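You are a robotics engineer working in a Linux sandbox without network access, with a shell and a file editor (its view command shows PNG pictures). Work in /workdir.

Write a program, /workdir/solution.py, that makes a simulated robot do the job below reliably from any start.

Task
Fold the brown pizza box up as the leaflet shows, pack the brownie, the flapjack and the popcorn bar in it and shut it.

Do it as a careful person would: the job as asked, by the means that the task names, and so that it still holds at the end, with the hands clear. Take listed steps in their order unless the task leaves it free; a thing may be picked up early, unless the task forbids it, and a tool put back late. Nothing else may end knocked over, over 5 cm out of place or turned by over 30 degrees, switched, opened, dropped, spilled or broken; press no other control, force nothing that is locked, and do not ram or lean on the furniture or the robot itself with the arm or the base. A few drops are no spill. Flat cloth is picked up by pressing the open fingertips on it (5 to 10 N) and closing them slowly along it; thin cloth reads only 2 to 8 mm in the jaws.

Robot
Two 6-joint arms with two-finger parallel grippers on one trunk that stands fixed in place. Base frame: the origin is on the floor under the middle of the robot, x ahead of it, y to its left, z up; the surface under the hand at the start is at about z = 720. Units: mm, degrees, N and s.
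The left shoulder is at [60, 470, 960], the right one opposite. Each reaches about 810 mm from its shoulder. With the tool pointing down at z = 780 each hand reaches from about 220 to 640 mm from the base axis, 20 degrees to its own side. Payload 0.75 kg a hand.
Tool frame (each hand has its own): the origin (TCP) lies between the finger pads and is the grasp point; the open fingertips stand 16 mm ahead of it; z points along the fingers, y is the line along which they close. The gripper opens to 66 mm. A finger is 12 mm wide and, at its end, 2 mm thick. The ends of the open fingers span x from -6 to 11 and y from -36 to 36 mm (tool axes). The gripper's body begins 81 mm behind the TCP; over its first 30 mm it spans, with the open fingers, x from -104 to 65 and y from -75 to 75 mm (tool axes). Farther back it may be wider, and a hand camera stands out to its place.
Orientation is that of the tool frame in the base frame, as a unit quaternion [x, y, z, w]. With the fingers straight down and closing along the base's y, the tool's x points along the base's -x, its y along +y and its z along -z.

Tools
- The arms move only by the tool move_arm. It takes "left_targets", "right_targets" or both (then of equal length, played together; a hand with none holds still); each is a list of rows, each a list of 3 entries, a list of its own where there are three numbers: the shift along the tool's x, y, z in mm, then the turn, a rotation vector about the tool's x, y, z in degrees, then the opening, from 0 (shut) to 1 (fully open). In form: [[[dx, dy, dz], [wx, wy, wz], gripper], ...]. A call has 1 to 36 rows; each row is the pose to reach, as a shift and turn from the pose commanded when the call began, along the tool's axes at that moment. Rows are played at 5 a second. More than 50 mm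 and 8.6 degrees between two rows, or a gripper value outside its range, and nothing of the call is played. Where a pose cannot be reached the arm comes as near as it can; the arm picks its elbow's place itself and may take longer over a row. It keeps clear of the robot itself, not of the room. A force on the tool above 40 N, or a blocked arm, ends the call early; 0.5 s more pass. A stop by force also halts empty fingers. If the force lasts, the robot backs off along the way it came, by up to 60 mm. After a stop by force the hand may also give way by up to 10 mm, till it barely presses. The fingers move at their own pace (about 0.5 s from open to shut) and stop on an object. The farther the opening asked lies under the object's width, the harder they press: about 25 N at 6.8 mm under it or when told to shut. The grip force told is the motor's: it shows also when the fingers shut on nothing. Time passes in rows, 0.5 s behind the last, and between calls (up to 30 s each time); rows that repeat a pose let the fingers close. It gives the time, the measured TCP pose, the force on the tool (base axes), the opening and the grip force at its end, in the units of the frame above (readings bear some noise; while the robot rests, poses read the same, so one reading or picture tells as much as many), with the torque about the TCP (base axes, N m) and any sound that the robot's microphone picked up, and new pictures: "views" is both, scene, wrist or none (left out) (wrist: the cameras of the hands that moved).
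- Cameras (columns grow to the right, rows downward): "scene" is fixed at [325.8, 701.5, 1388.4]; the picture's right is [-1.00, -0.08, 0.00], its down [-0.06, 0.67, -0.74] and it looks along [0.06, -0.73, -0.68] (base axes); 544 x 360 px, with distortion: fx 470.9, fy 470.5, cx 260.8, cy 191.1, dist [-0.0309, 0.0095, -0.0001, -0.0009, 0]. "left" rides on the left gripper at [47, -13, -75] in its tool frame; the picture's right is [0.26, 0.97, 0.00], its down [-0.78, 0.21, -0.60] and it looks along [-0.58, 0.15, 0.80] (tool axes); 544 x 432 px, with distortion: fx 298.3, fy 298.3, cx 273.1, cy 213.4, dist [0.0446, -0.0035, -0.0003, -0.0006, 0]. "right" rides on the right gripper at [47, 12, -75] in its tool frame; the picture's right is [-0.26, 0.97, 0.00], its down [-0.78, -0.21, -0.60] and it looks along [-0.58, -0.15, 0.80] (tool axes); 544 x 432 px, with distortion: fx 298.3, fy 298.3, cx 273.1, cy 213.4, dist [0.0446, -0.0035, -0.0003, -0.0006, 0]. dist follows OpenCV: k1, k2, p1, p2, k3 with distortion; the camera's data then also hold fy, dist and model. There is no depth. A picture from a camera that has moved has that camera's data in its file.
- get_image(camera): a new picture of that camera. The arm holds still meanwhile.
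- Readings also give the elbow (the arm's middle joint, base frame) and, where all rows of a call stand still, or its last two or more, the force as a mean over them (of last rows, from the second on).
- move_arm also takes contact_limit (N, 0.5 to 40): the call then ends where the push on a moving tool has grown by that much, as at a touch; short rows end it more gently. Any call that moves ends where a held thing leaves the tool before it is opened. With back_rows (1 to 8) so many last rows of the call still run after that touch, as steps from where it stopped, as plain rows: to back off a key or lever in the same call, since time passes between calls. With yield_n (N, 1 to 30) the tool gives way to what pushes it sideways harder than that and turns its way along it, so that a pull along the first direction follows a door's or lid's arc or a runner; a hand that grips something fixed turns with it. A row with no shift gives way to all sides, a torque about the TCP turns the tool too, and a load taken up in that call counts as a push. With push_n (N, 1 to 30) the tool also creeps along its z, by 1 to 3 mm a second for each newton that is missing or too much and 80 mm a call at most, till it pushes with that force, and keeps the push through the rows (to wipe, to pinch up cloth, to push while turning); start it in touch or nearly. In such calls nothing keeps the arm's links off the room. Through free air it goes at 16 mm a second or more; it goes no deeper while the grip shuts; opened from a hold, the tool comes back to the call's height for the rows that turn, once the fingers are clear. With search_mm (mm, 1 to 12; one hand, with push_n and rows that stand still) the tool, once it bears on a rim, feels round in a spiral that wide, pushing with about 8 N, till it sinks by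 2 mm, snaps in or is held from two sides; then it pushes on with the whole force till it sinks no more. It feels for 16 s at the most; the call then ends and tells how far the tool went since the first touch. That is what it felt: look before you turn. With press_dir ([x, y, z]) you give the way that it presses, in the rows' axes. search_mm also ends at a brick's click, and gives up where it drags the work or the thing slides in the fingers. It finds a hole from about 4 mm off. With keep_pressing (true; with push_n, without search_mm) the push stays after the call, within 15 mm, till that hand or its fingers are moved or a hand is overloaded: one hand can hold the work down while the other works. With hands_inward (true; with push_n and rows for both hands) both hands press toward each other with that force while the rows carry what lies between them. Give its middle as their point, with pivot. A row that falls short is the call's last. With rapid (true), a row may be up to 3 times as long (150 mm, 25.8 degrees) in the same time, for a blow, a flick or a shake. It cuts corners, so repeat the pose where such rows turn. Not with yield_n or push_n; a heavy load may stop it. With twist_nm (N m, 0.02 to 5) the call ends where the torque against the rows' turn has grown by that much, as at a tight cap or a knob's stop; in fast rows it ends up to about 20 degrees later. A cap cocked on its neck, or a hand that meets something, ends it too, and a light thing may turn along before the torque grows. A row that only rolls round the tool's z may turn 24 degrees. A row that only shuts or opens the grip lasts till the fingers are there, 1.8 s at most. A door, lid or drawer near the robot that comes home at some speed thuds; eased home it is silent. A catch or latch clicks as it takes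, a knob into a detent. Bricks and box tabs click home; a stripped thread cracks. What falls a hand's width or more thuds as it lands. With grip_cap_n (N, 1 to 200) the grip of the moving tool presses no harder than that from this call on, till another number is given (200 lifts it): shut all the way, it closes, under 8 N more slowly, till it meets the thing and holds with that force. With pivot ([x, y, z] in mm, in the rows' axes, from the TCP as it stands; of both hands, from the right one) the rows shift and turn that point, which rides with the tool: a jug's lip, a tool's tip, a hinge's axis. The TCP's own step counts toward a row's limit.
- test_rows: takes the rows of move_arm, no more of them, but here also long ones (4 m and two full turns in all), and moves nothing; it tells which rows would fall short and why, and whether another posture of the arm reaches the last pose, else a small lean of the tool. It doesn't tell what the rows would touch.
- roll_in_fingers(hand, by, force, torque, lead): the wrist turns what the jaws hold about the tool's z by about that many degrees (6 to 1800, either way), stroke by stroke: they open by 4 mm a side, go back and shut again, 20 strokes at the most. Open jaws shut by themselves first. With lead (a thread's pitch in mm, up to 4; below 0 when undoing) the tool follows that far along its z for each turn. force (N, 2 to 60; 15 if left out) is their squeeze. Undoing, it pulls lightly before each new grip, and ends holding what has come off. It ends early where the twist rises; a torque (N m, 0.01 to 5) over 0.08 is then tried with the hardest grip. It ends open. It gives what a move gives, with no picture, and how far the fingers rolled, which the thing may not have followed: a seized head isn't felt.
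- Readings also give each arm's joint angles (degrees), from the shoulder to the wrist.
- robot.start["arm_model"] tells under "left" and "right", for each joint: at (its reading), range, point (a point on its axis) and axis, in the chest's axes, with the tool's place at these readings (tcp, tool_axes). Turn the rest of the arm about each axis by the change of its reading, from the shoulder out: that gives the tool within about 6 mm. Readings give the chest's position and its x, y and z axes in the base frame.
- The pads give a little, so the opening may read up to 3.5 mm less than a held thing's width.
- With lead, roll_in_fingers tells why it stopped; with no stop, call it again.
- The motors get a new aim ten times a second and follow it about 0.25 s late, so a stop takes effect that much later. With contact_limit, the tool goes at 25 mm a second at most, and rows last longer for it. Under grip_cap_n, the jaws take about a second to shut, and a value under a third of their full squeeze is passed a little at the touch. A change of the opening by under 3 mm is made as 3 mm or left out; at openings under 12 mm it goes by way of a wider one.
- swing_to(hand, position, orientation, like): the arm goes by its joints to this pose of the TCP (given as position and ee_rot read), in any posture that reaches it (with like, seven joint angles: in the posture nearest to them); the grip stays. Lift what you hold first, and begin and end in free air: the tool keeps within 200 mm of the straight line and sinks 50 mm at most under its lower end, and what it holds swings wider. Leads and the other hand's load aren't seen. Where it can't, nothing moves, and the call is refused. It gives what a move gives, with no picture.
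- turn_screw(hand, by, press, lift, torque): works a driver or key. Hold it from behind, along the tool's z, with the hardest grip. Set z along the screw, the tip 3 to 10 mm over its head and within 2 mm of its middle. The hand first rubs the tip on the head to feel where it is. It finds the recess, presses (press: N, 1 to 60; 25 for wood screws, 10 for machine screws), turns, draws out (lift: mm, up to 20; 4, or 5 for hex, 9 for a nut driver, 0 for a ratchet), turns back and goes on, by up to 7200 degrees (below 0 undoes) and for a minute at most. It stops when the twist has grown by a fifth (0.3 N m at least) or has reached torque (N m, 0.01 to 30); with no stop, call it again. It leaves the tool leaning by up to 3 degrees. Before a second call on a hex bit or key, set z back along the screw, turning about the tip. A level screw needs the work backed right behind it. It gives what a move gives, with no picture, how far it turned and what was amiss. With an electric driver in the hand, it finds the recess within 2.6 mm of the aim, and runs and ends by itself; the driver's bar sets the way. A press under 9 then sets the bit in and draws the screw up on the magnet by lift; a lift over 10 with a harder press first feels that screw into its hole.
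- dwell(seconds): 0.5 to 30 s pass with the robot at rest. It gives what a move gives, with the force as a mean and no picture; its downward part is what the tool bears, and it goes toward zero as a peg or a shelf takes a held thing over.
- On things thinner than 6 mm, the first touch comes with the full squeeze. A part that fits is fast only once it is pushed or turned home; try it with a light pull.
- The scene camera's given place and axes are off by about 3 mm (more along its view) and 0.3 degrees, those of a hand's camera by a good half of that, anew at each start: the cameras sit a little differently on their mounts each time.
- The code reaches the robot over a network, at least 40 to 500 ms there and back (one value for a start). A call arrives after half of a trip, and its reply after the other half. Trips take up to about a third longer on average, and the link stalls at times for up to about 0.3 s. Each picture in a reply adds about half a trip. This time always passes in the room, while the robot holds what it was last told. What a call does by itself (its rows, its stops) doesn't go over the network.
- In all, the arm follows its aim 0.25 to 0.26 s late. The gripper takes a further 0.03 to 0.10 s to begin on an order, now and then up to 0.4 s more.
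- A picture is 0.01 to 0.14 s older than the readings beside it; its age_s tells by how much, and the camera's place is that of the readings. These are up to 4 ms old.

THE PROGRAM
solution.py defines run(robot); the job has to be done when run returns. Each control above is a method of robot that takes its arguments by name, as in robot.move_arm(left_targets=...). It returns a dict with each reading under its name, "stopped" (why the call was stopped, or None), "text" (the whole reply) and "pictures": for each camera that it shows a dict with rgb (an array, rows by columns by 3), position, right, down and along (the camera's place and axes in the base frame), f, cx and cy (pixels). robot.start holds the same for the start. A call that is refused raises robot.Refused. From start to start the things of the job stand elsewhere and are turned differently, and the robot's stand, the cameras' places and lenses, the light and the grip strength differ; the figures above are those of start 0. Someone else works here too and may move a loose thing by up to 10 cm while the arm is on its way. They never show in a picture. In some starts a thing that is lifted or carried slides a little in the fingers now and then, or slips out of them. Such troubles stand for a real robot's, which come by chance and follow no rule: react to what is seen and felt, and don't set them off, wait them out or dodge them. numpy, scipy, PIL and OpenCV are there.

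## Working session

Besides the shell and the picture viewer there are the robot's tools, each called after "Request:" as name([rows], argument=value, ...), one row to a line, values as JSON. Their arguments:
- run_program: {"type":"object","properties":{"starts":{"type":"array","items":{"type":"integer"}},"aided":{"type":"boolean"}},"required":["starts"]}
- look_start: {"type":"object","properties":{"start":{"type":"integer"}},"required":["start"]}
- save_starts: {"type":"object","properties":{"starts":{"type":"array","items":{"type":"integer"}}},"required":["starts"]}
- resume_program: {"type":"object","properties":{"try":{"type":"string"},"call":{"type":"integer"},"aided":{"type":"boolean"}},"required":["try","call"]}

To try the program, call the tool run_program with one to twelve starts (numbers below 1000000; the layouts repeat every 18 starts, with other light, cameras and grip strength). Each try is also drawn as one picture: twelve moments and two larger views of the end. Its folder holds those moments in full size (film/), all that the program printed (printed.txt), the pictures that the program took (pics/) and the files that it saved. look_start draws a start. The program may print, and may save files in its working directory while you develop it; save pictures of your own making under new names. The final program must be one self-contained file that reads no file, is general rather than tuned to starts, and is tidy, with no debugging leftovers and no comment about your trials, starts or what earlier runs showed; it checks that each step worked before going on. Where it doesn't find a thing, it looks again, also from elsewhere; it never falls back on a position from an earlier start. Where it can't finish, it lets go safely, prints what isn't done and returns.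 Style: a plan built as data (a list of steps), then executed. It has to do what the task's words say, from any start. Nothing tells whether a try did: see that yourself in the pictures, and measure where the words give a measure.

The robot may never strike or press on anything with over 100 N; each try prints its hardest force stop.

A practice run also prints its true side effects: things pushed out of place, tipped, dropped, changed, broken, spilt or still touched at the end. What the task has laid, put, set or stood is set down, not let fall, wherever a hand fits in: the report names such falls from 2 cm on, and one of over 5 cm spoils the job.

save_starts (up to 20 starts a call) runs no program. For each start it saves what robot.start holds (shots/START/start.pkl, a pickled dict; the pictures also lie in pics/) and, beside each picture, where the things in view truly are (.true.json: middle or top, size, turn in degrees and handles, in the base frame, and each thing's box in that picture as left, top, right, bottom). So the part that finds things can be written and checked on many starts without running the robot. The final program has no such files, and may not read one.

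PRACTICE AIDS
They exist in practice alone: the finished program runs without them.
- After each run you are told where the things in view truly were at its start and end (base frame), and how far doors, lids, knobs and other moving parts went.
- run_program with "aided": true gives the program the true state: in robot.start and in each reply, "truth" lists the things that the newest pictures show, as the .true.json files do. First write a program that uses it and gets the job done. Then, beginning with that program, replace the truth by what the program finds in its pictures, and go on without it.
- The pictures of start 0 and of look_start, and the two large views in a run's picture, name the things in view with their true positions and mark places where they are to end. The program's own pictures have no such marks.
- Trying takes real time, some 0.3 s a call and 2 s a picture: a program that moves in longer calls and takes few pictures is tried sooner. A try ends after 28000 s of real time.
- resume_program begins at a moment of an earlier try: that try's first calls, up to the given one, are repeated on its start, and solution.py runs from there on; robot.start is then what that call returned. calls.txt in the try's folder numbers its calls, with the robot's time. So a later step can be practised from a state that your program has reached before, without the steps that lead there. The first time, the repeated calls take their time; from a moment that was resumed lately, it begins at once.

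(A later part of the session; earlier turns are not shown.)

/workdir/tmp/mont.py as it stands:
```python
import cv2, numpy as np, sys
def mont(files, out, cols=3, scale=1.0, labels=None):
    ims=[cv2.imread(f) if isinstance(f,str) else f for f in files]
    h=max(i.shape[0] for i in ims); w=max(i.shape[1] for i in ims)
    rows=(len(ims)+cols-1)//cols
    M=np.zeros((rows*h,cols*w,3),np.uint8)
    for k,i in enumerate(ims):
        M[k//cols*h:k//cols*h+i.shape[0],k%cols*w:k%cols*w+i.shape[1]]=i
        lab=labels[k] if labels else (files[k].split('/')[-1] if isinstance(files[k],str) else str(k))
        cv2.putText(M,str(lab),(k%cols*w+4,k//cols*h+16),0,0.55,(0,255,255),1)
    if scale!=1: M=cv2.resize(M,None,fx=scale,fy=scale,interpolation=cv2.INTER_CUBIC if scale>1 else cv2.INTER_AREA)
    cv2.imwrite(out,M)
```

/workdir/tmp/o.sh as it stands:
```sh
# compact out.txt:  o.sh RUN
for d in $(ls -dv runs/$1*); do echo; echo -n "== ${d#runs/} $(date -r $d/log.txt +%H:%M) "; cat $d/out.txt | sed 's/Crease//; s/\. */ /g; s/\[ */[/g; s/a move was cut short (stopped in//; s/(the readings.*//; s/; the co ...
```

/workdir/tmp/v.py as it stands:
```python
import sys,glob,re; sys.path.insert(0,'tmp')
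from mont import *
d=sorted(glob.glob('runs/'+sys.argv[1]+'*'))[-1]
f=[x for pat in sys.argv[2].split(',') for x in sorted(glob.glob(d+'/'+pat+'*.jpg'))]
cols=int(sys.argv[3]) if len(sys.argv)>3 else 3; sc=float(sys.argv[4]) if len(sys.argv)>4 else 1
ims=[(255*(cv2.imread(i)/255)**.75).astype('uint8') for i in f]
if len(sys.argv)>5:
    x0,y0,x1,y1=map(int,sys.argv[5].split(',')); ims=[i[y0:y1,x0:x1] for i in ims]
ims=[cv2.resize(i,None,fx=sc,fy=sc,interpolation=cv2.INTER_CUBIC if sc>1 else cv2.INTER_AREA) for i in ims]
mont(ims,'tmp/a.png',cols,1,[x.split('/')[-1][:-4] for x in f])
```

```bash
cd /workdir && bash tmp/o.sh 027
```

```text
== 027_start0 18:41  #0 Drag [343 -92 197 ]||FS=8|FS=21|FS=87/69 #1 Carry [394 -72 183 ] FS=95/69|FS=95/69|NS=6 FS=72/69|NS=21|NS=93 NFE=0/-37 NBE=-36 #2 FBE=92 #3 NBE=91/94 #4 FFE=86 #5 NFE=85 #6 top=-1/3|||Carry [361 -54 182 ]||top=7|top=13|237 ! row 7 (left hand): at 40 N|Lock top=92/40 inner=96/-0 NS=85|Lock front=87/53 top=95/21 NS=80 #7 top=102/21 inner=85/1 FW=10/5|338 ! a move was cut short ()||362 ! a move was cut short ()|375 ! a move was cut short ()|||||FW=20|443 ! row 20 (right hand): at 40 N|FW=58/62|FW=94 #8 Carry [375 -51 182 ]||NW=9/1|||NW=18/24|NW=41/45|NW=67|NW=95 #9 LOST@91/3|flap=32/24 FW=91|flap=50/58|flap=62/70|flap=91/95|flap=98/103 #10 Prise front=72/44 FBE=95/93|Prise top=113/18|Prise|Prise|Prise|Prise|Prise|Prise|Prise|FAILED 10 every try has failed|END t1821 cpu153|
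== 027_start1 18:34  #0 FS=3/6|FS=15/17|FS=94 FFE=0/-39 FBE=0/-39 #1 Carry [394 -108 176 ] FS=101/97|FS=101/97|NS=18 FS=102/94 FFE=0/-29|NS=87 NFE=0/-13 NBE=0/-13 #2 Carry [357 -109 188 ] FFE=0/-30|FFE=0/-30|FBE=93 #3 Carry [379 -109 178 ]|Ear|NFE=-12 NBE=91 FS=110/92 #4 FFE=94 FBE=90 #5 NFE=87 #6 Carry [343 -129 194 ]||top=7|top=2/9 FS=93|top=5/12||Carry [334 -109 164 ]|Lock|Lock front=89 top=89/82 inner=89/97 FFE=95/90 #7 |||||FW=9|FW=21|FW=29/33|FW=71|FW=91 #8 Carry [380 -47 182 ]||NW=22|NW=64|NW=92 #9 flap=16/12|flap=19|flap=22/26|Carry [379 -46 182 ]||flap=35|flap=58/62|flap=79/83|Carry [380 -54 182 ]||flap=103 #10 Prise FFE=115/90|Prise|Prise|Prise|Prise|Prise FFE=136/90|Prise|Prise|Prise|FAILED 10 every try has failed|END t1562 cpu131|
== 027_start2 18:30  #0 FS=14|FS=93 FFE=0/-37 FBE=0/-37 #1 Carry [379 -74 170 ] FFE=-36|FFE=-36||NS=5|Carry [380 28 170 ]||NS=21|NS=89 NFE=-21/-18 NBE=-0/-18 #2 FBE=90 #3 NBE=92 #4 FFE=92 #5 NFE=88 #6 top=10|top=13/17|Lock front=90 top=89/84 inner=89/95 NFE=90 FFE=96/90 #7 |Carry [365 -49 176 ]||FW=21|FW=24/32|FW=61/64|FW=93 #8 Carry [376 -49 182 ]||NW=6/2|NW=16/21|NW=31/33|Carry [380 -54 182 ]||NW=32/36|Carry [382 -54 182 ]||NW=53|NW=80|Carry [384 -50 182 ]||NW=102 #9 flap=24/14|flap=19||Carry [378 -46 182 ]||flap=24/29|flap=63/66|flap=87|flap=102 #10 Prise|Prise|Prise|Prise|Prise|Prise|Prise|Prise|Prise FFE=95/90|FAILED 10 every try has failed|END t1426 cpu122|
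== 027_start5 18:34  #0 Drag [278 -133 200 ]||FS=5|Drag [273 -127 201 ]||FS=17/20|Drag [274 -127 200 ]|Side|FS=97/92 FFE=0/-33 FBE=0/-33 #1 Carry [397 -174 170 ] FFE=-35/-33|FFE=-35/-33|||NS=19|NS=90 NFE=0/-13 NBE=0/-13 #2 Carry [313 -167 188 ]|Ear|FBE=92 #3 Carry [379 -169 171 ]|Ear|NFE=-12 NBE=0/88|NBE=1/97|NBE=97 #4 Carry [311 -169 188 ]|Ear|FFE=90 #5 Carry [393 -172 171 ]|Ear|NFE=89/86 #6 top=9||top=12 FFE=88|Carry [276 -110 195 ]|Lock|Lock top=57/69 inner=51/38 NS=80/76 FBE=89|Lock NS=76/72 FBE=86|Lock FBE=82|Lock front=30/0 top=75/107 inner=56/65 NS=65 FFE=89/92 FBE=78|Lock front=17/0 top=93/105 inner=86/65 NS=61|469 ! row 4 (left hand): at 40 N|Lock front=-1 top=58/69 inner=53/40 NS=63/71|Lock NS=71 FBE=74|FAILED 6 every try has failed|END t1509 cpu125|
== 027_start6 18:28  #0 FS=5|FS=19|FS=82|FS=96 FFE=0/-40 FBE=-0/-40 #1 Carry [390 -50 182 ] FS=98 FFE=-32|FS=98 FFE=-32|NS=14 FS=98/94|NS=49|Carry [378 -48 187 ]|Side|NS=90 NFE=0/-26 NBE=-26 #2 FBE=89 #3 NBE=88 #4 FFE=90 #5 NFE=85 #6 top=0/6 NFE=82|top=13/10|Lock front=89 top=90/82 inner=88/98 NFE=84/90 #7 FW=14/11|Carry [377 -54 177 ]||||||FW=23/26|FW=29/32|FW=59|FW=94 #8 Carry [373 -45 181 ]||NW=21/24|NW=64|NW=92 #9 flap=29/24|flap=63/67|flap=88/93|flap=102 #10 Prise|Prise|Prise|Prise|Prise|Prise|Prise|Prise|Prise|FAILED 10 every try has failed|END t1401 cpu113|
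== 027_start7 17:59 LOST@0/10|LOST@1/10|LOST@6/0 1 #0 Drag [298 -22 147 ]|||||Drag [297 -52 144 ]|||||Drag [301 -30 145 ]||||Drag [297 -10 143 ]||||178 ! there is no room for it|185 ! there is no room for it|
== 027_start9 18:30  #0 FS=12|FS=91 FFE=0/-24 FBE=0/-24 #1 Carry [398 -71 175 ] FFE=-24|FFE=-24||||Carry [396 -70 182 ]||NS=12|NS=27|NS=95/87 NFE=0/-12 NBE=0/-12 #2 FBE=92 #3 NS=87 NBE=92 #4 FFE=89 #5 NFE=88 #6 Carry [349 -71 182 ]|||top=-2/5|top=6|Carry [347 -126 193 ]||top=7/11|top=9/15|top=14/18|Carry [361 -75 183 ]|Lock|LOST@54/36|Lock front=88 top=89 inner=89 NFE=86/90 FFE=86/90 #7 Carry [372 -28 177 ]||FW=7/2|FW=21|FW=25/29|FW=57|FW=93 #8 Carry [369 -44 181 ]||NW=17/25|NW=42/46|NW=68|NW=91 #9 flap=27/20|flap=31|flap=63/69|flap=91/95|flap=102 NW=100/92 FW=83/92 #10 Prise NFE=100/90 NW=91 FFE=95/90 FW=89/92|Prise|Prise|Prise|Prise|Prise FW=95/92|572 ! row 10 (right hand): the held thing left the tool|Prise|Prise|FAILED 10 every try has failed|END t1503 cpu119|
== 027_start13 18:44  #0 Drag [342 -123 182 ]||FS=15|FS=87 FFE=0/-10 FBE=0/-10 #1 Carry [385 -130 169 ]||NS=18|NS=91 NFE=0/-32 NBE=0/-32 #2 Carry [337 -130 182 ]|Ear|FBE=92 #3 Carry [386 -129 170 ]|Ear|122 ! row 3 (right hand): at 41 N|137 ! row 7 (right hand): at 40 N|151 ! row 3 (right hand): at 40 N|166 ! row 3 (right hand): at 40 N|182 ! row 3 (right hand): at 40 N|Carry [399 -108 170 ]|Ear|NS=89 NBE=90 #4 Carry [361 -132 176 ]|Ear|FFE=43/90|FFE=50/95|Ear|FFE=96 #5 Carry [384 -132 170 ]|Ear|NS=91 NFE=82 #6 Carry [338 -151 182 ]||top=7|||top=9|353 ! a move was cut short ()|top=16|Carry [336 -110 164 ]|Lock|LOST@70/36|Lock front=89 top=89/79 inner=90/100 NS=88 NFE=85/90 FFE=98/90 #7 FW=13/0||FW=13/5|442 ! row 2 (right hand): at 46 N|Carry [372 -49 177 ] FS=92|FS=92|FW=29/34|FW=60|FW=94 #8 Carry [370 -46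 182 ]||503 ! row 2 (right hand): at 44 N|NW=36|Carry [378 -51 182 ]||NW=73|NW=95 #9 flap=19/24|flap=24/30|flap=59/62|flap=93|Carry [371 -46 181 ]||flap=103 #10 Prise|Prise|Prise|Prise|Prise|Prise|Prise|Prise|Prise|FAILED 10 every try has failed|END t1958 cpu160|
== 027_start14 18:33  #0 FS=8|FS=18|FS=88 FFE=0/-9 FBE=0/-9 #1 Carry [392 -152 182 ]||NS=18|NS=90 NFE=0/-24 NBE=0/-24 #2 Carry [357 -111 194 ]|Ear|FBE=93 #3 Carry [390 -148 182 ]|Ear|NBE=90 #4 FFE=84 #5 NFE=90 #6 Carry [343 -130 194 ]||top=7|top=12|Carry [319 -69 200 ]|Lock|LOST@40/36|Lock front=88 top=89 inner=89 NFE=96/90 FS=89 FFE=82/90 #7 Carry [378 -51 177 ]||FW=12/4|250 ! a move was cut short ()|263 ! a move was cut short ()|276 ! a move was cut short ()|289 ! a move was cut short ()|FW=22|FW=28/32|FW=37/42|FW=73|FW=97 #8 Carry [375 -46 182 ]||||NW=16/23|NW=32/37|NW=71|NW=93 #9 Carry [378 -50 181 ]||flap=32/22|flap=54/59|flap=90/93|flap=100/103 FFE=92 #10 Prise|Carry [378 -48 182 ]|Prise|Prise|Prise|Prise|Prise|Prise|Prise|Prise|FAILED 10 every try has failed|END t1589 cpu140|
== 027_start15 18:26  #0 FS=3|FS=17|FS=89 FFE=0/-12 FBE=0/-12 #1 Carry [399 -109 182 ]||NS=18 FFE=-11|NS=90 NFE=0/-25 NBE=0/-25 #2 Carry [378 -111 188 ]|Ear|FBE=92 #3 NBE=89 #4 FFE=92 #5 NFE=80|NFE=95 #6 Carry [332 -49 194 ]|||top=12|Lock front=89 top=90/84 inner=89/95 NFE=97/90 #7 FW=19/5|FW=27|FW=53/57|FW=87|FW=103 #8 Carry [375 -49 181 ] FS=91|FS=91|NW=25|NW=62|NFE=85/90 NW=93 #9 front=99/89 flap=8/0|flap=26/15|flap=45 FS=95/92|flap=65|flap=90|flap=102 #10 Prise inner=78/95 NBE=90|Prise|Prise|Prise|Prise|Prise|Prise NW=93|Prise|Prise|FAILED 10 every try has failed|END t1283 cpu109|
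== 027_start16 18:16  #0 FS=17|Drag [431 -112 176 ]|Side|FS=82|FS=95 FFE=0/-37 FBE=-0/-37 #1 NS=17|NS=90 NFE=0/-26 NBE=0/-26 #2 Carry [408 -71 194 ]|Ear|FBE=91 #3 NFE=-26 NBE=93 #4 FFE=89 #5 NFE=90 #6 Carry [405 -13 201 ]|||top=8 FFE=83|top=11|Lock front=89 top=90 inner=89 FFE=84/90 #7 Carry [405 -50 177 ]||FW=15/11|262 ! a move was cut short ()|||||Carry [407 -52 176 ]|||337 ! a move was cut short ()|FW=20|Carry [405 -51 176 ]||368 ! a move was cut short ()|FW=25|Carry [405 -10 183 ]|||Carry [404 -10 182 ]|||428 ! there is no room for it|
== 027_start17 18:05  #0 FS=1|FS=17|Drag [349 -225 197 ]|Side|FS=87 FFE=0/-8 FBE=0/-8 #1 Carry [396 -228 182 ]||NS=7|NS=22|Carry [337 -148 206 ]|Side|NS=93 NFE=0/-36 NBE=0/-36 #2 FBE=93 #3 Carry [374 -230 176 ]|Ear|143 ! row 7 (right hand): at 46 N|NS=90 NFE=-36 NBE=94 #4 Carry [336 -147 204 ]|Ear|FFE=90 #5 193 ! there is no room for it #6 top=9/7||223 ! there is no room for it|230 ! there is no room for it|237 ! there is no room for it|
```

```bash
cd /workdir && grep -n "STEP 10" runs/027_start15/log.txt; awk '/STEP 10/{f=1} f' runs/027_start15/log.txt | cut -c1-200 | head -32; grep -h "short" runs/027_start*/log.txt | grep -v "^==" | sed 's/.*!! //' | cut -c1-220 | sort | uniq -c | sort -rn | head
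```

```text
511:== STEP 10 t1003
== STEP 10 t1003
392 t1011 s10 mov l26: e[ 3.   0.3 -4.7] F[  9. -11.   1.] T0.08 g65.5/0.1   
393 t1015 s10 mov r20: e[1.5 1.3 2. ] F[-6. -4. -2.] T-0.06 g65.5/0.1   
394 t0 s10 get  TRUE [421.0, -1.0, 722.0] 183.0 t0 top=84 NW=94 inner=95 front=89 FS=91 NS=91 flap=103 FBE=93 NBE=90 
395 t0 s10 get  TRUE [421.0, -1.0, 722.0] 183.0 t0 top=84 NW=94 inner=95 front=89 FFE=90 FS=91 NFE=90 NS=91 flap=103 FBE=93 
      69 EST [425.2  -1.3 183.5] front=98 top=98 inner=74 flap=103 NS=91 NFE=81 NBE=91 NW=92 FS=93 FFE=88 FBE=93 FW=103 sup 0.88/153 0.2s
396 t1017 s10 mov l6: e[ 1.5 -0.4 -1.1] F[ 3. -4.  4.] T-0.05 g0.0/25.5   
397 t1019 s10 mov z[1.9 1.9] l7: e[-2.   3.1  0.2] F[-5.  3. 15.] T-0.13 g0.0/24.9   
398 t1021 s10 mov r5: e[ 1.5  0.3 -0. ] F[-1.  0.  3.] T0.02 g29.5/0.0   
399 t1029 s10 mov r36: e[-4.9  1.6  2.7] F[5. 7. 0.] T-0.03 g0.0/0.1   
400 t1029 s10 mov r1: e[-5.   1.5  2.8] F[ 6.  7. -0.] T0.02 g0.0/0.0   
401 t1032 s10 mov r10: e[-2.3  1.   1.1] F[-6. -5. -3.] T0.00 g0.0/0.1   
402 t1035 s10 mov r8: e[-3.8  3.5  0.9] F[-1.  0. -4.] T0.09 g66.0/0.1   
403 t1037 s10 mov l9: e[-0.2  0.2 -3.8] F[-1.  1. -5.] T0.07 g65.8/0.1   
404 t0 s10 get  TRUE [420.0, -1.0, 721.0] 183.0 t0 top=84 inner=95 front=89 FS=91 NFE=90 NS=91 FBE=93 NBE=90 NW=94 
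405 t0 s10 get  TRUE [420.0, -1.0, 721.0] 183.0 t0 top=84 inner=95 front=89 FS=91 NFE=90 NS=91 FBE=93 NBE=90 NW=94 
406 t0 s10 get  TRUE [420.0, -1.0, 721.0] 183.0 t0 top=84 inner=95 front=89 FS=91 NFE=90 NS=91 FBE=93 NBE=90 NW=94 
      70 EST [424.6  -1.  183.5] front=98 top=101 inner=78 back=1 lid=-2 flap=104 NS=91 NFE=83 NBE=90 NW=92 FS=93 FFE=87 FBE=93 FW=102 sup 0.88/198 1.4s
== 391 Prise inner=78/95 NBE=90
407 t1040 s10 mov l3: e[-0.9  1.7  2. ] F[-11.  13.  -4.] T0.01 g65.8/0.1   
408 t1042 s10 mov r6: e[ 1.  -2.   1.7] F[-6. -4. -2.] T-0.01 g66.0/0.2   
409 t0 s10 get  TRUE [420.0, -1.0, 721.0] 183.0 t0 top=84 NW=94 inner=95 front=89 FS=91 NFE=90 flap=103 NS=91 FBE=93 NBE=90 
410 t0 s10 get  TRUE [420.0, -1.0, 721.0] 183.0 t0 top=84 NW=94 inner=95 front=89 FFE=90 FS=91 NFE=90 flap=103 NS=91 FBE=93 
      71 EST [424.5  -0.9 183.6] front=98 top=101 inner=78 back=1 lid=-1 flap=104 NS=91 NFE=83 NBE=90 NW=92 FS=92 FFE=88 FBE=94 FW=102 sup 0.90/167 0.2s
411 t1044 s10 mov l6: e[ 2.8 -0.2  0.9] F[ 5. -5.  3.] T-0.10 g0.0/26.1   
412 t1046 s10 mov z[1.9 1.9] l7: e[-2.   2.6  0.2] F[ 0.  0. 14.] T-0.10 g0.0/26.1   
413 t1048 s10 mov r5: e[ 2.8 -0.6 -0.8] F[-1. -1.  2.] T-0.01 g30.1/0.1   
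414 t1055 s10 mov r36: e[-4.8  0.6  1.1] F[5. 7. 1.] T0.02 g0.0/25.7   
415 t1056 s10 mov r1: e[-4.9  0.6  1.1] F[ 5.  7. -0.] T-0.00 g0.0/25.6   
416 t1059 s10 mov r10: e[-2.8  0.2  1.3] F[-7. -5. -4.] T0.01 g0.0/25.7   
417 t1062 s10 mov r8: e[-4.4  3.  -0.7] F[ 1.  1. -5.] T0.08 g66.0/0.0   
418 t1064 s10 mov l9: e[-0.5 -0.2 -2.2] F[-1.  1. -5.] T0.08 g65.7/0.1   
     10 ["right hand out of reach, approached as far as the arm can: row 1 (row 1: the arm can't take that pose from this posture; short by 0.0 mm and 3.0 degrees)"]
      1 ["right hand out of reach, approached as far as the arm can: row 7 (row 7: the arm would meet the robot's body; short by 8.0 mm and 1.0 degrees)"]
      1 ["right hand out of reach, approached as far as the arm can: row 1 (row 1: the arm can't take that pose from this posture; short by 0.0 mm and 4.0 degrees)"]
```

```bash
cd /workdir; ls runs/026_start3 | head -20; for d in runs/026*; do echo $d; grep -n -i "prise\|back=" $d/out.txt | head -8; done; git log --oneline 2>/dev/null | head -3
```

```text
calls.txt
film
film.png
left_000_.jpg
left_004_survey.jpg
left_012_survey.jpg
left_014_survey.jpg
left_016_survey.jpg
left_038_s1.jpg
left_049_s1.jpg
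left_071_s2.jpg
left_075_s3.jpg
left_085_s3.jpg
left_097_s4.jpg
left_106_s4.jpg
left_117_s5.jpg
left_126_s5.jpg
left_131_s6.jpg
left_139_s6.jpg
left_144_s7.jpg
runs/026_start0
runs/026_start10
runs/026_start11
51:362-379 Prise [393. -37. 184.] lid=-2 NFE=85 flap=87  
52:379-397 Prise [395. -38. 185.] flap=83  
53:397-414 Prise [396. -38. 186.]   
54:414-431 Prise [396. -37. 187.]   
55:431-448 Prise [398. -37. 188.]   
56:448-465 Prise [399. -37. 190.]   
57:465-483 Prise [401. -37. 191.]   
58:483-500 Prise [402. -37. 192.]   
runs/026_start12
runs/026_start3
52:363-380 Prise [415. -43. 180.] back=8 lid=6 flap=85  
54:380-396 Lid [415. -44. 180.] back=80 lid=8  
runs/026_start4
74:521-538 Prise [467. -48. 195.] back=12 lid=-2 flap=85  
runs/026_start8
76:602-619 Prise [447.   3. 183.] back=11 lid=-2 FW=-1 flap=86  
runs/026_start9
56:439-456 Prise [398. -42. 182.] flap=86  
57:456-473 Prise [399. -42. 182.] flap=83  
58:473-490 Prise [399. -43. 183.]   
59:490-507 Prise [398. -44. 183.]   
60:507-524 Prise [398. -44. 183.]   
61:524-541 Prise [397. -46. 183.]   
62:541-558 Prise [398. -47. 184.]   
63:558-575 Prise [399. -47. 184.]   
```

```bash
cd /workdir && for s in 1 2 6 9 13 14 0; do echo $s; grep "s10 mov r36\|s10 mov r1[0-9]: .*left the" runs/027_start$s/log.txt | cut -c1-110; done; python3 tmp/v.py 027_start15 'right_395,right_404,left_394,scene_406' 2 1
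```

```text
1
498 t1302 s10 mov r36: e[-6.7  3.3  4.7] F[4. 6. 1.] T0.01 g0.0/0.0   
513 t1330 s10 mov r36: e[-6.5  2.9  4.9] F[ 4.  6. -0.] T0.02 g0.2/0.0   
528 t1358 s10 mov r36: e[-8.7  5.1  4.3] F[4. 6. 1.] T-0.02 g0.6/0.1   
543 t1393 s10 mov r36: e[-8.5  5.4  4.1] F[ 4.  5. -0.] T0.00 g0.0/26.1   
558 t1421 s10 mov r36: e[-7.   5.   4.3] F[4. 6. 1.] T0.05 g0.0/21.9   
567 t1441 s10 mov r36: e[ 2.7 -6.7 -6.9] F[7. 3. 2.] T0.03 g65.8/0.2   
573 t1456 s10 mov r36: e[-5.1  4.1  5.6] F[8. 7. 1.] T-0.00 g0.0/0.1   
588 t1484 s10 mov r36: e[-4.1  3.2  6.2] F[6. 6. 0.] T0.03 g0.0/0.1   
603 t1512 s10 mov r36: e[-4.5  3.1  7.4] F[ 7.  7. -0.] T-0.01 g0.0/0.1   
612 t1532 s10 mov r36: e[ 1.3 -5.7 -2.3] F[-2. -1.  2.] T0.04 g66.0/0.1   
618 t1546 s10 mov r36: e[-5.7  5.6  6.7] F[8. 7. 0.] T-0.02 g0.0/25.8   
2
472 t1168 s10 mov r36: e[-4.1  3.1  1.8] F[2. 4. 0.] T-0.12 g0.0/24.1   
487 t1195 s10 mov r36: e[-2.8  3.3  3.1] F[5. 8. 0.] T0.02 g0.7/0.1   
502 t1228 s10 mov r36: e[-2.1  3.1  3.3] F[5. 6. 0.] T-0.00 g0.0/14.8   
517 t1256 s10 mov r36: e[-4.3  3.8  3. ] F[5. 7. 0.] T-0.02 g0.0/26.2   
526 t1276 s10 mov r36: e[ 1.4 -2.8 -2.7] F[8. 3. 2.] T-0.05 g66.0/0.1   
532 t1289 s10 mov r36: e[-0.3  2.4  3.4] F[12. 11. -2.] T0.05 g0.0/19.7   
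547 t1316 s10 mov r36: e[-0.5  2.4  4.3] F[10.  9. -1.] T-0.01 g0.0/26.0   
562 t1349 s10 mov r36: e[-0.9  2.2  4.8] F[11. 10. -1.] T-0.04 g0.0/25.5   
577 t1377 s10 mov r36: e[-0.2  1.3  3.3] F[11. 10. -0.] T-0.03 g0.0/18.1   
592 t1410 s10 mov r36: e[-2.9  1.1  3.6] F[ 7.  8. -0.] T-0.00 g0.0/23.0   
6
432 t1133 s10 mov r36: e[-5.   1.4  1.7] F[5. 7. 1.] T-0.01 g0.0/22.6   
447 t1162 s10 mov r36: e[-5.1  2.7  1.7] F[6. 7. 1.] T-0.02 g0.0/0.1   
462 t1198 s10 mov r36: e[-5.3  2.8  1.7] F[6. 7. 0.] T0.00 g0.2/0.0   
477 t1227 s10 mov r36: e[-4.9  2.2  2. ] F[6. 7. 0.] T0.01 g0.0/25.6   
486 t1247 s10 mov r36: e[ 2.4 -4.5 -4.6] F[9. 3. 1.] T-0.07 g65.8/0.1   
492 t1262 s10 mov r36: e[-4.3  2.9  3. ] F[10.  8.  1.] T0.04 g0.0/25.0   
507 t1291 s10 mov r36: e[-3.8  0.9  2.1] F[11.  9.  0.] T0.03 g0.0/0.0   
522 t1320 s10 mov r36: e[-4.   2.1  3.3] F[10.  8.  1.] T-0.00 g0.8/0.0   
537 t1355 s10 mov r36: e[-4.3  2.7  3.5] F[10.  8. -1.] T-0.03 g0.0/0.0   
552 t1384 s10 mov r36: e[-3.6  1.3  3.8] F[10.  7.  0.] T0.00 g0.0/24.5   
9
490 t1242 s10 mov r36: e[-3.3  1.6  0.6] F[3. 8. 0.] T0.01 g0.0/10.8   
505 t1271 s10 mov r36: e[-2.3  1.1 -1.9] F[4. 7. 1.] T-0.07 g0.0/11.3   
520 t1300 s10 mov r36: e[-1.5  0.  -0.4] F[3. 6. 1.] T-0.02 g0.0/13.7   
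535 t1336 s10 mov r36: e[-0.8  0.  -0.4] F[3. 7. 1.] T0.01 g0.0/14.4   
550 t1364 s10 mov r36: e[-2.1  0.9 -0. ] F[4. 6. 0.] T0.00 g0.0/1.0   
559 t1385 s10 mov r36: e[ 2.6 -3.  -0.8] F[9. 3. 1.] T-0.08 g66.0/0.1   
565 t1399 s10 mov r36: e[-3.2  0.7 -0.2] F[ 8.  9. -0.] T-0.00 g0.0/11.8   
580 t1423 s10 mov r36: e[ -1.2  74.7 -77.1] F[-4. -3. -0.] T-0.07 g0.0/8.1   !! ['stopped in row 10 (right han
595 t1458 s10 mov r36: e[ 1.2 -2.2 -1.3] F[9. 8. 0.] T-0.04 g0.0/6.9   
610 t1487 s10 mov r36: e[-0.  -1.3 -0.9] F[8. 8. 0.] T-0.00 g0.0/13.6   
13
626 t1664 s10 mov r36: e[-0.3 -1.  -0.3] F[ 4.  6. -0.] T0.02 g0.0/25.5   
641 t1694 s10 mov r36: e[-0.3 -0.2 -3.4] F[ 4.  6. -0.] T0.02 g0.0/26.0   
656 t1732 s10 mov r36: e[ 0.2 -1.6 -1.5] F[4. 6. 1.] T0.02 g0.0/26.1   
671 t1764 s10 mov r36: e[-0.3 -0.  -1.5] F[4. 6. 0.] T-0.01 g0.0/25.9   
680 t1786 s10 mov r36: e[-0.5  0.5 -2. ] F[8. 2. 2.] T0.09 g65.9/0.0   
686 t1802 s10 mov r36: e[-0.  -0.3 -2.4] F[3. 4. 1.] T-0.16 g0.3/0.0   
701 t1833 s10 mov r36: e[-0.6 -1.4 -0.7] F[8. 7. 1.] T0.06 g0.0/23.9   
710 t1856 s10 mov r36: e[ 0.6 -0.5 -1. ] F[-3. -1.  2.] T0.06 g65.9/0.1   
716 t1871 s10 mov r36: e[-1.2 -1.2 -0.4] F[6. 7. 1.] T-0.02 g0.0/0.1   
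731 t1902 s10 mov r36: e[ 1.4 -2.4 -2.6] F[7. 7. 1.] T-0.02 g0.0/25.4   
740 t1925 s10 mov r36: e[-2.4 -0.9  2.8] F[-5. -4. -3.] T0.14 g65.9/0.0   
746 t1940 s10 mov r36: e[ 0.2 -1.8 -2. ] F[5. 6. 0.] T0.01 g0.0/25.9   
14
488 t1304 s10 mov r36: e[-1.1  0.7 -2. ] F[ 5.  6. -0.] T0.01 g0.0/0.1   
512 t1365 s10 mov r36: e[-0.6  0.  -1.1] F[ 4.  7. -0.] T0.05 g0.9/0.1   
527 t1402 s10 mov r36: e[-0.8  0.3 -0.9] F[4. 6. 1.] T-0.01 g0.0/18.1   
542 t1433 s10 mov r36: e[-2.4 -0.9  0.1] F[4. 7. 0.] T-0.02 g0.0/0.1   
551 t1456 s10 mov r36: e[-0.5 -1.1 -1.8] F[8. 2. 2.] T-0.03 g66.0/0.0   
557 t1471 s10 mov r36: e[-0.1 -1.  -0.9] F[7. 7. 0.] T-0.00 g0.0/0.0   
572 t1502 s10 mov r36: e[ 1.  -1.1 -2.1] F[3. 5. 1.] T-0.11 g0.0/0.1   
587 t1540 s10 mov r36: e[-0.9  0.6 -1.8] F[9. 8. 0.] T-0.05 g0.0/0.0   
602 t1570 s10 mov r36: e[ 0.3  0.4 -2.1] F[8. 6. 1.] T0.01 g0.0/0.0   
0
627 t1561 s10 mov r36: e[ 0.1  0.5 -2. ] F[6. 6. 1.] T0.01 g0.6/0.1   
642 t1590 s10 mov r36: e[ 0.5 -1.1 -0.4] F[4. 5. 1.] T-0.03 g0.0/0.0   
657 t1620 s10 mov r36: e[-0.   0.2  0.7] F[5. 6. 0.] T0.01 g0.0/19.4   
672 t1652 s10 mov r36: e[ 0.5  0.3 -1.5] F[4. 5. 1.] T0.01 g0.0/11.8   
687 t1680 s10 mov r36: e[ 1.6 -2.3 -1. ] F[5. 6. 0.] T-0.05 g0.0/0.0   
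696 t1701 s10 mov r36: e[-0.7 -1.5 -3.5] F[9. 2. 1.] T0.07 g65.7/0.0   
702 t1715 s10 mov r36: e[-0.4  0.6 -0.6] F[7. 6. 0.] T0.02 g0.0/19.8   
717 t1743 s10 mov r36: e[ 0.2 -1.2 -0.5] F[9. 7. 0.] T0.02 g0.0/0.0   
732 t1777 s10 mov r36: e[-0.2  0.2 -0.6] F[8. 6. 0.] T-0.03 g0.0/19.2   
747 t1805 s10 mov r36: e[-0.2 -0.6 -0.7] F[9. 6. 1.] T-0.06 g0.0/19.7   
```

View /workdir/tmp/a.png

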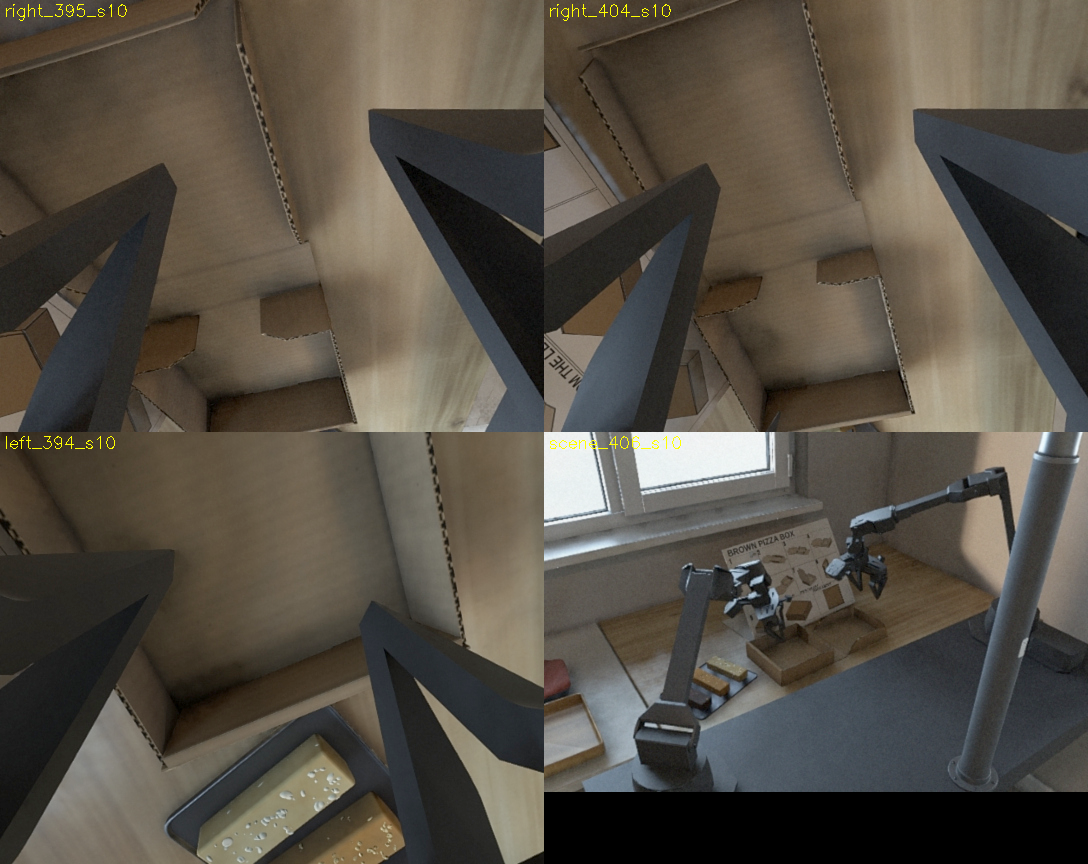

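```bash
cd /workdir; ls runs | tr '\n' ' '; cat runs/027_start15/calls.txt | sed -n '388,400p' | cut -c1-200; cat dev/tail.py; cat tmp/base.py
```

```text
002_start0 003_start0 003_start12 003_start3 003_start6 004_start12 005_start0 006_start0 007_start0 008_start0 009_start0 010_start0 011_start0 012_start0 013_start0 014_start0 015_start0 016_start0 017_start0 018_start0 019_start0 020_start0 020_start13 021_start0 021_start12 021_start5 021_start9 022_start12 023_start0 023_start10 023_start11 023_start12 023_start13 023_start15 023_start3 023_start9 024_start0 024_start10 024_start11 024_start12 024_start3 024_start9 025_start0 025_start10 025_start11 025_start3 025_start9 026_start0 026_start10 026_start11 026_start12 026_start3 026_start4 026_start8 026_start9 027_start0 027_start1 027_start13 027_start14 027_start15 027_start16 027_start17 027_start2 027_start5 027_start6 027_start7 027_start9 388 1000.3 s get_image
389 1002.6 s move_arm
390 1002.6 s get_image
391 1002.8 s get_image
392 1010.6 s move_arm
393 1015.2 s move_arm
394 1015.2 s get_image
395 1015.3 s get_image
396 1017.4 s move_arm
397 1019.3 s move_arm
398 1020.9 s move_arm
399 1028.7 s move_arm
400 1029.4 s move_arm
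_run=run
def run(robot):
    try: _run(robot)
    except Exception as e: LOG('EXC',traceback.format_exc()[-600:],getattr(Arm,'last_miss','')); print('EXC',str(e)[:80],getattr(Arm,'last_miss',''))
import glob,pickle,sys,time
sys.path.insert(0,'/workdir/tmp')
for f in sorted(glob.glob('/workdir/src/p*.py')): exec(compile(open(f).read(),f,'exec'))
from mont import mont
np.set_printoptions(precision=2,suppress=True,linewidth=220)
def loadall(p):
    L=[]
    with open(p,'rb') as f:
        while 1:
            try: L.append(pickle.load(f))
            except EOFError: return L
CEN={'front wall':(0,-116.2),'wall top':(0,-144.2),'right side':(111.1,0),'left side':(-111.1,0),'inner wall':(0,-171.5),'back wall':(0,116.3),'lid':(0,227.4),'':(0,0),'left front ear':(-111,-117.6),'right front ear':(111,-117.6),'left back ear':(-111,115.85),'right back ear':(111,115.85)}
def flat_truth(things):
    T={t['name'][16:]:t for t in things if t['name'].startswith('brown p')}
    a=np.array([complex(*CEN[k]) for k in CEN if k in T]); b=np.array([complex(*T[k]['centre'][:2]) for k in CEN if k in T])
    yaw=np.angle(((b-b.mean())*np.conj(a-a.mean())).sum()); t=b.mean()-a.mean()*np.exp(1j*yaw); return vec(t.real,t.imag,np.degrees(yaw)%360)
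def overlay(tr,v,box=None,sc=1):
    im=cv2.resize((255*(v.rgb[...,::-1]/255)**.75).astype('uint8'),None,fx=sc,fy=sc,interpolation=cv2.INTER_CUBIC); ch,m,px,dark=tr.strokes_in(v,box or tr.box)
    if len(ch):
        for p,c in zip(px,v.peaks(px,dark)): cv2.line(im,*(((p[0,[2,-3]]+.5)*sc-.5)*16).astype(int).tolist(),(0,int(255*c),int(255*(1-c))),1,cv2.LINE_AA,4)
    return im
def rundir(n): return sorted(glob.glob(f'/workdir/runs/{n}*'))[-1]
def withpics(d,r):
    for c,p in r['pictures'].items(): p['rgb']=cv2.imread(glob.glob(f"{d}/{c}_{r['n']:03d}_*.jpg")[0])[...,::-1]
    return r
def tracker_at(r):
    t=Tracker(r['track'][2]); t.state=r['track'][0].copy(); t.spread=r['track'][1].astype(float); return t
```

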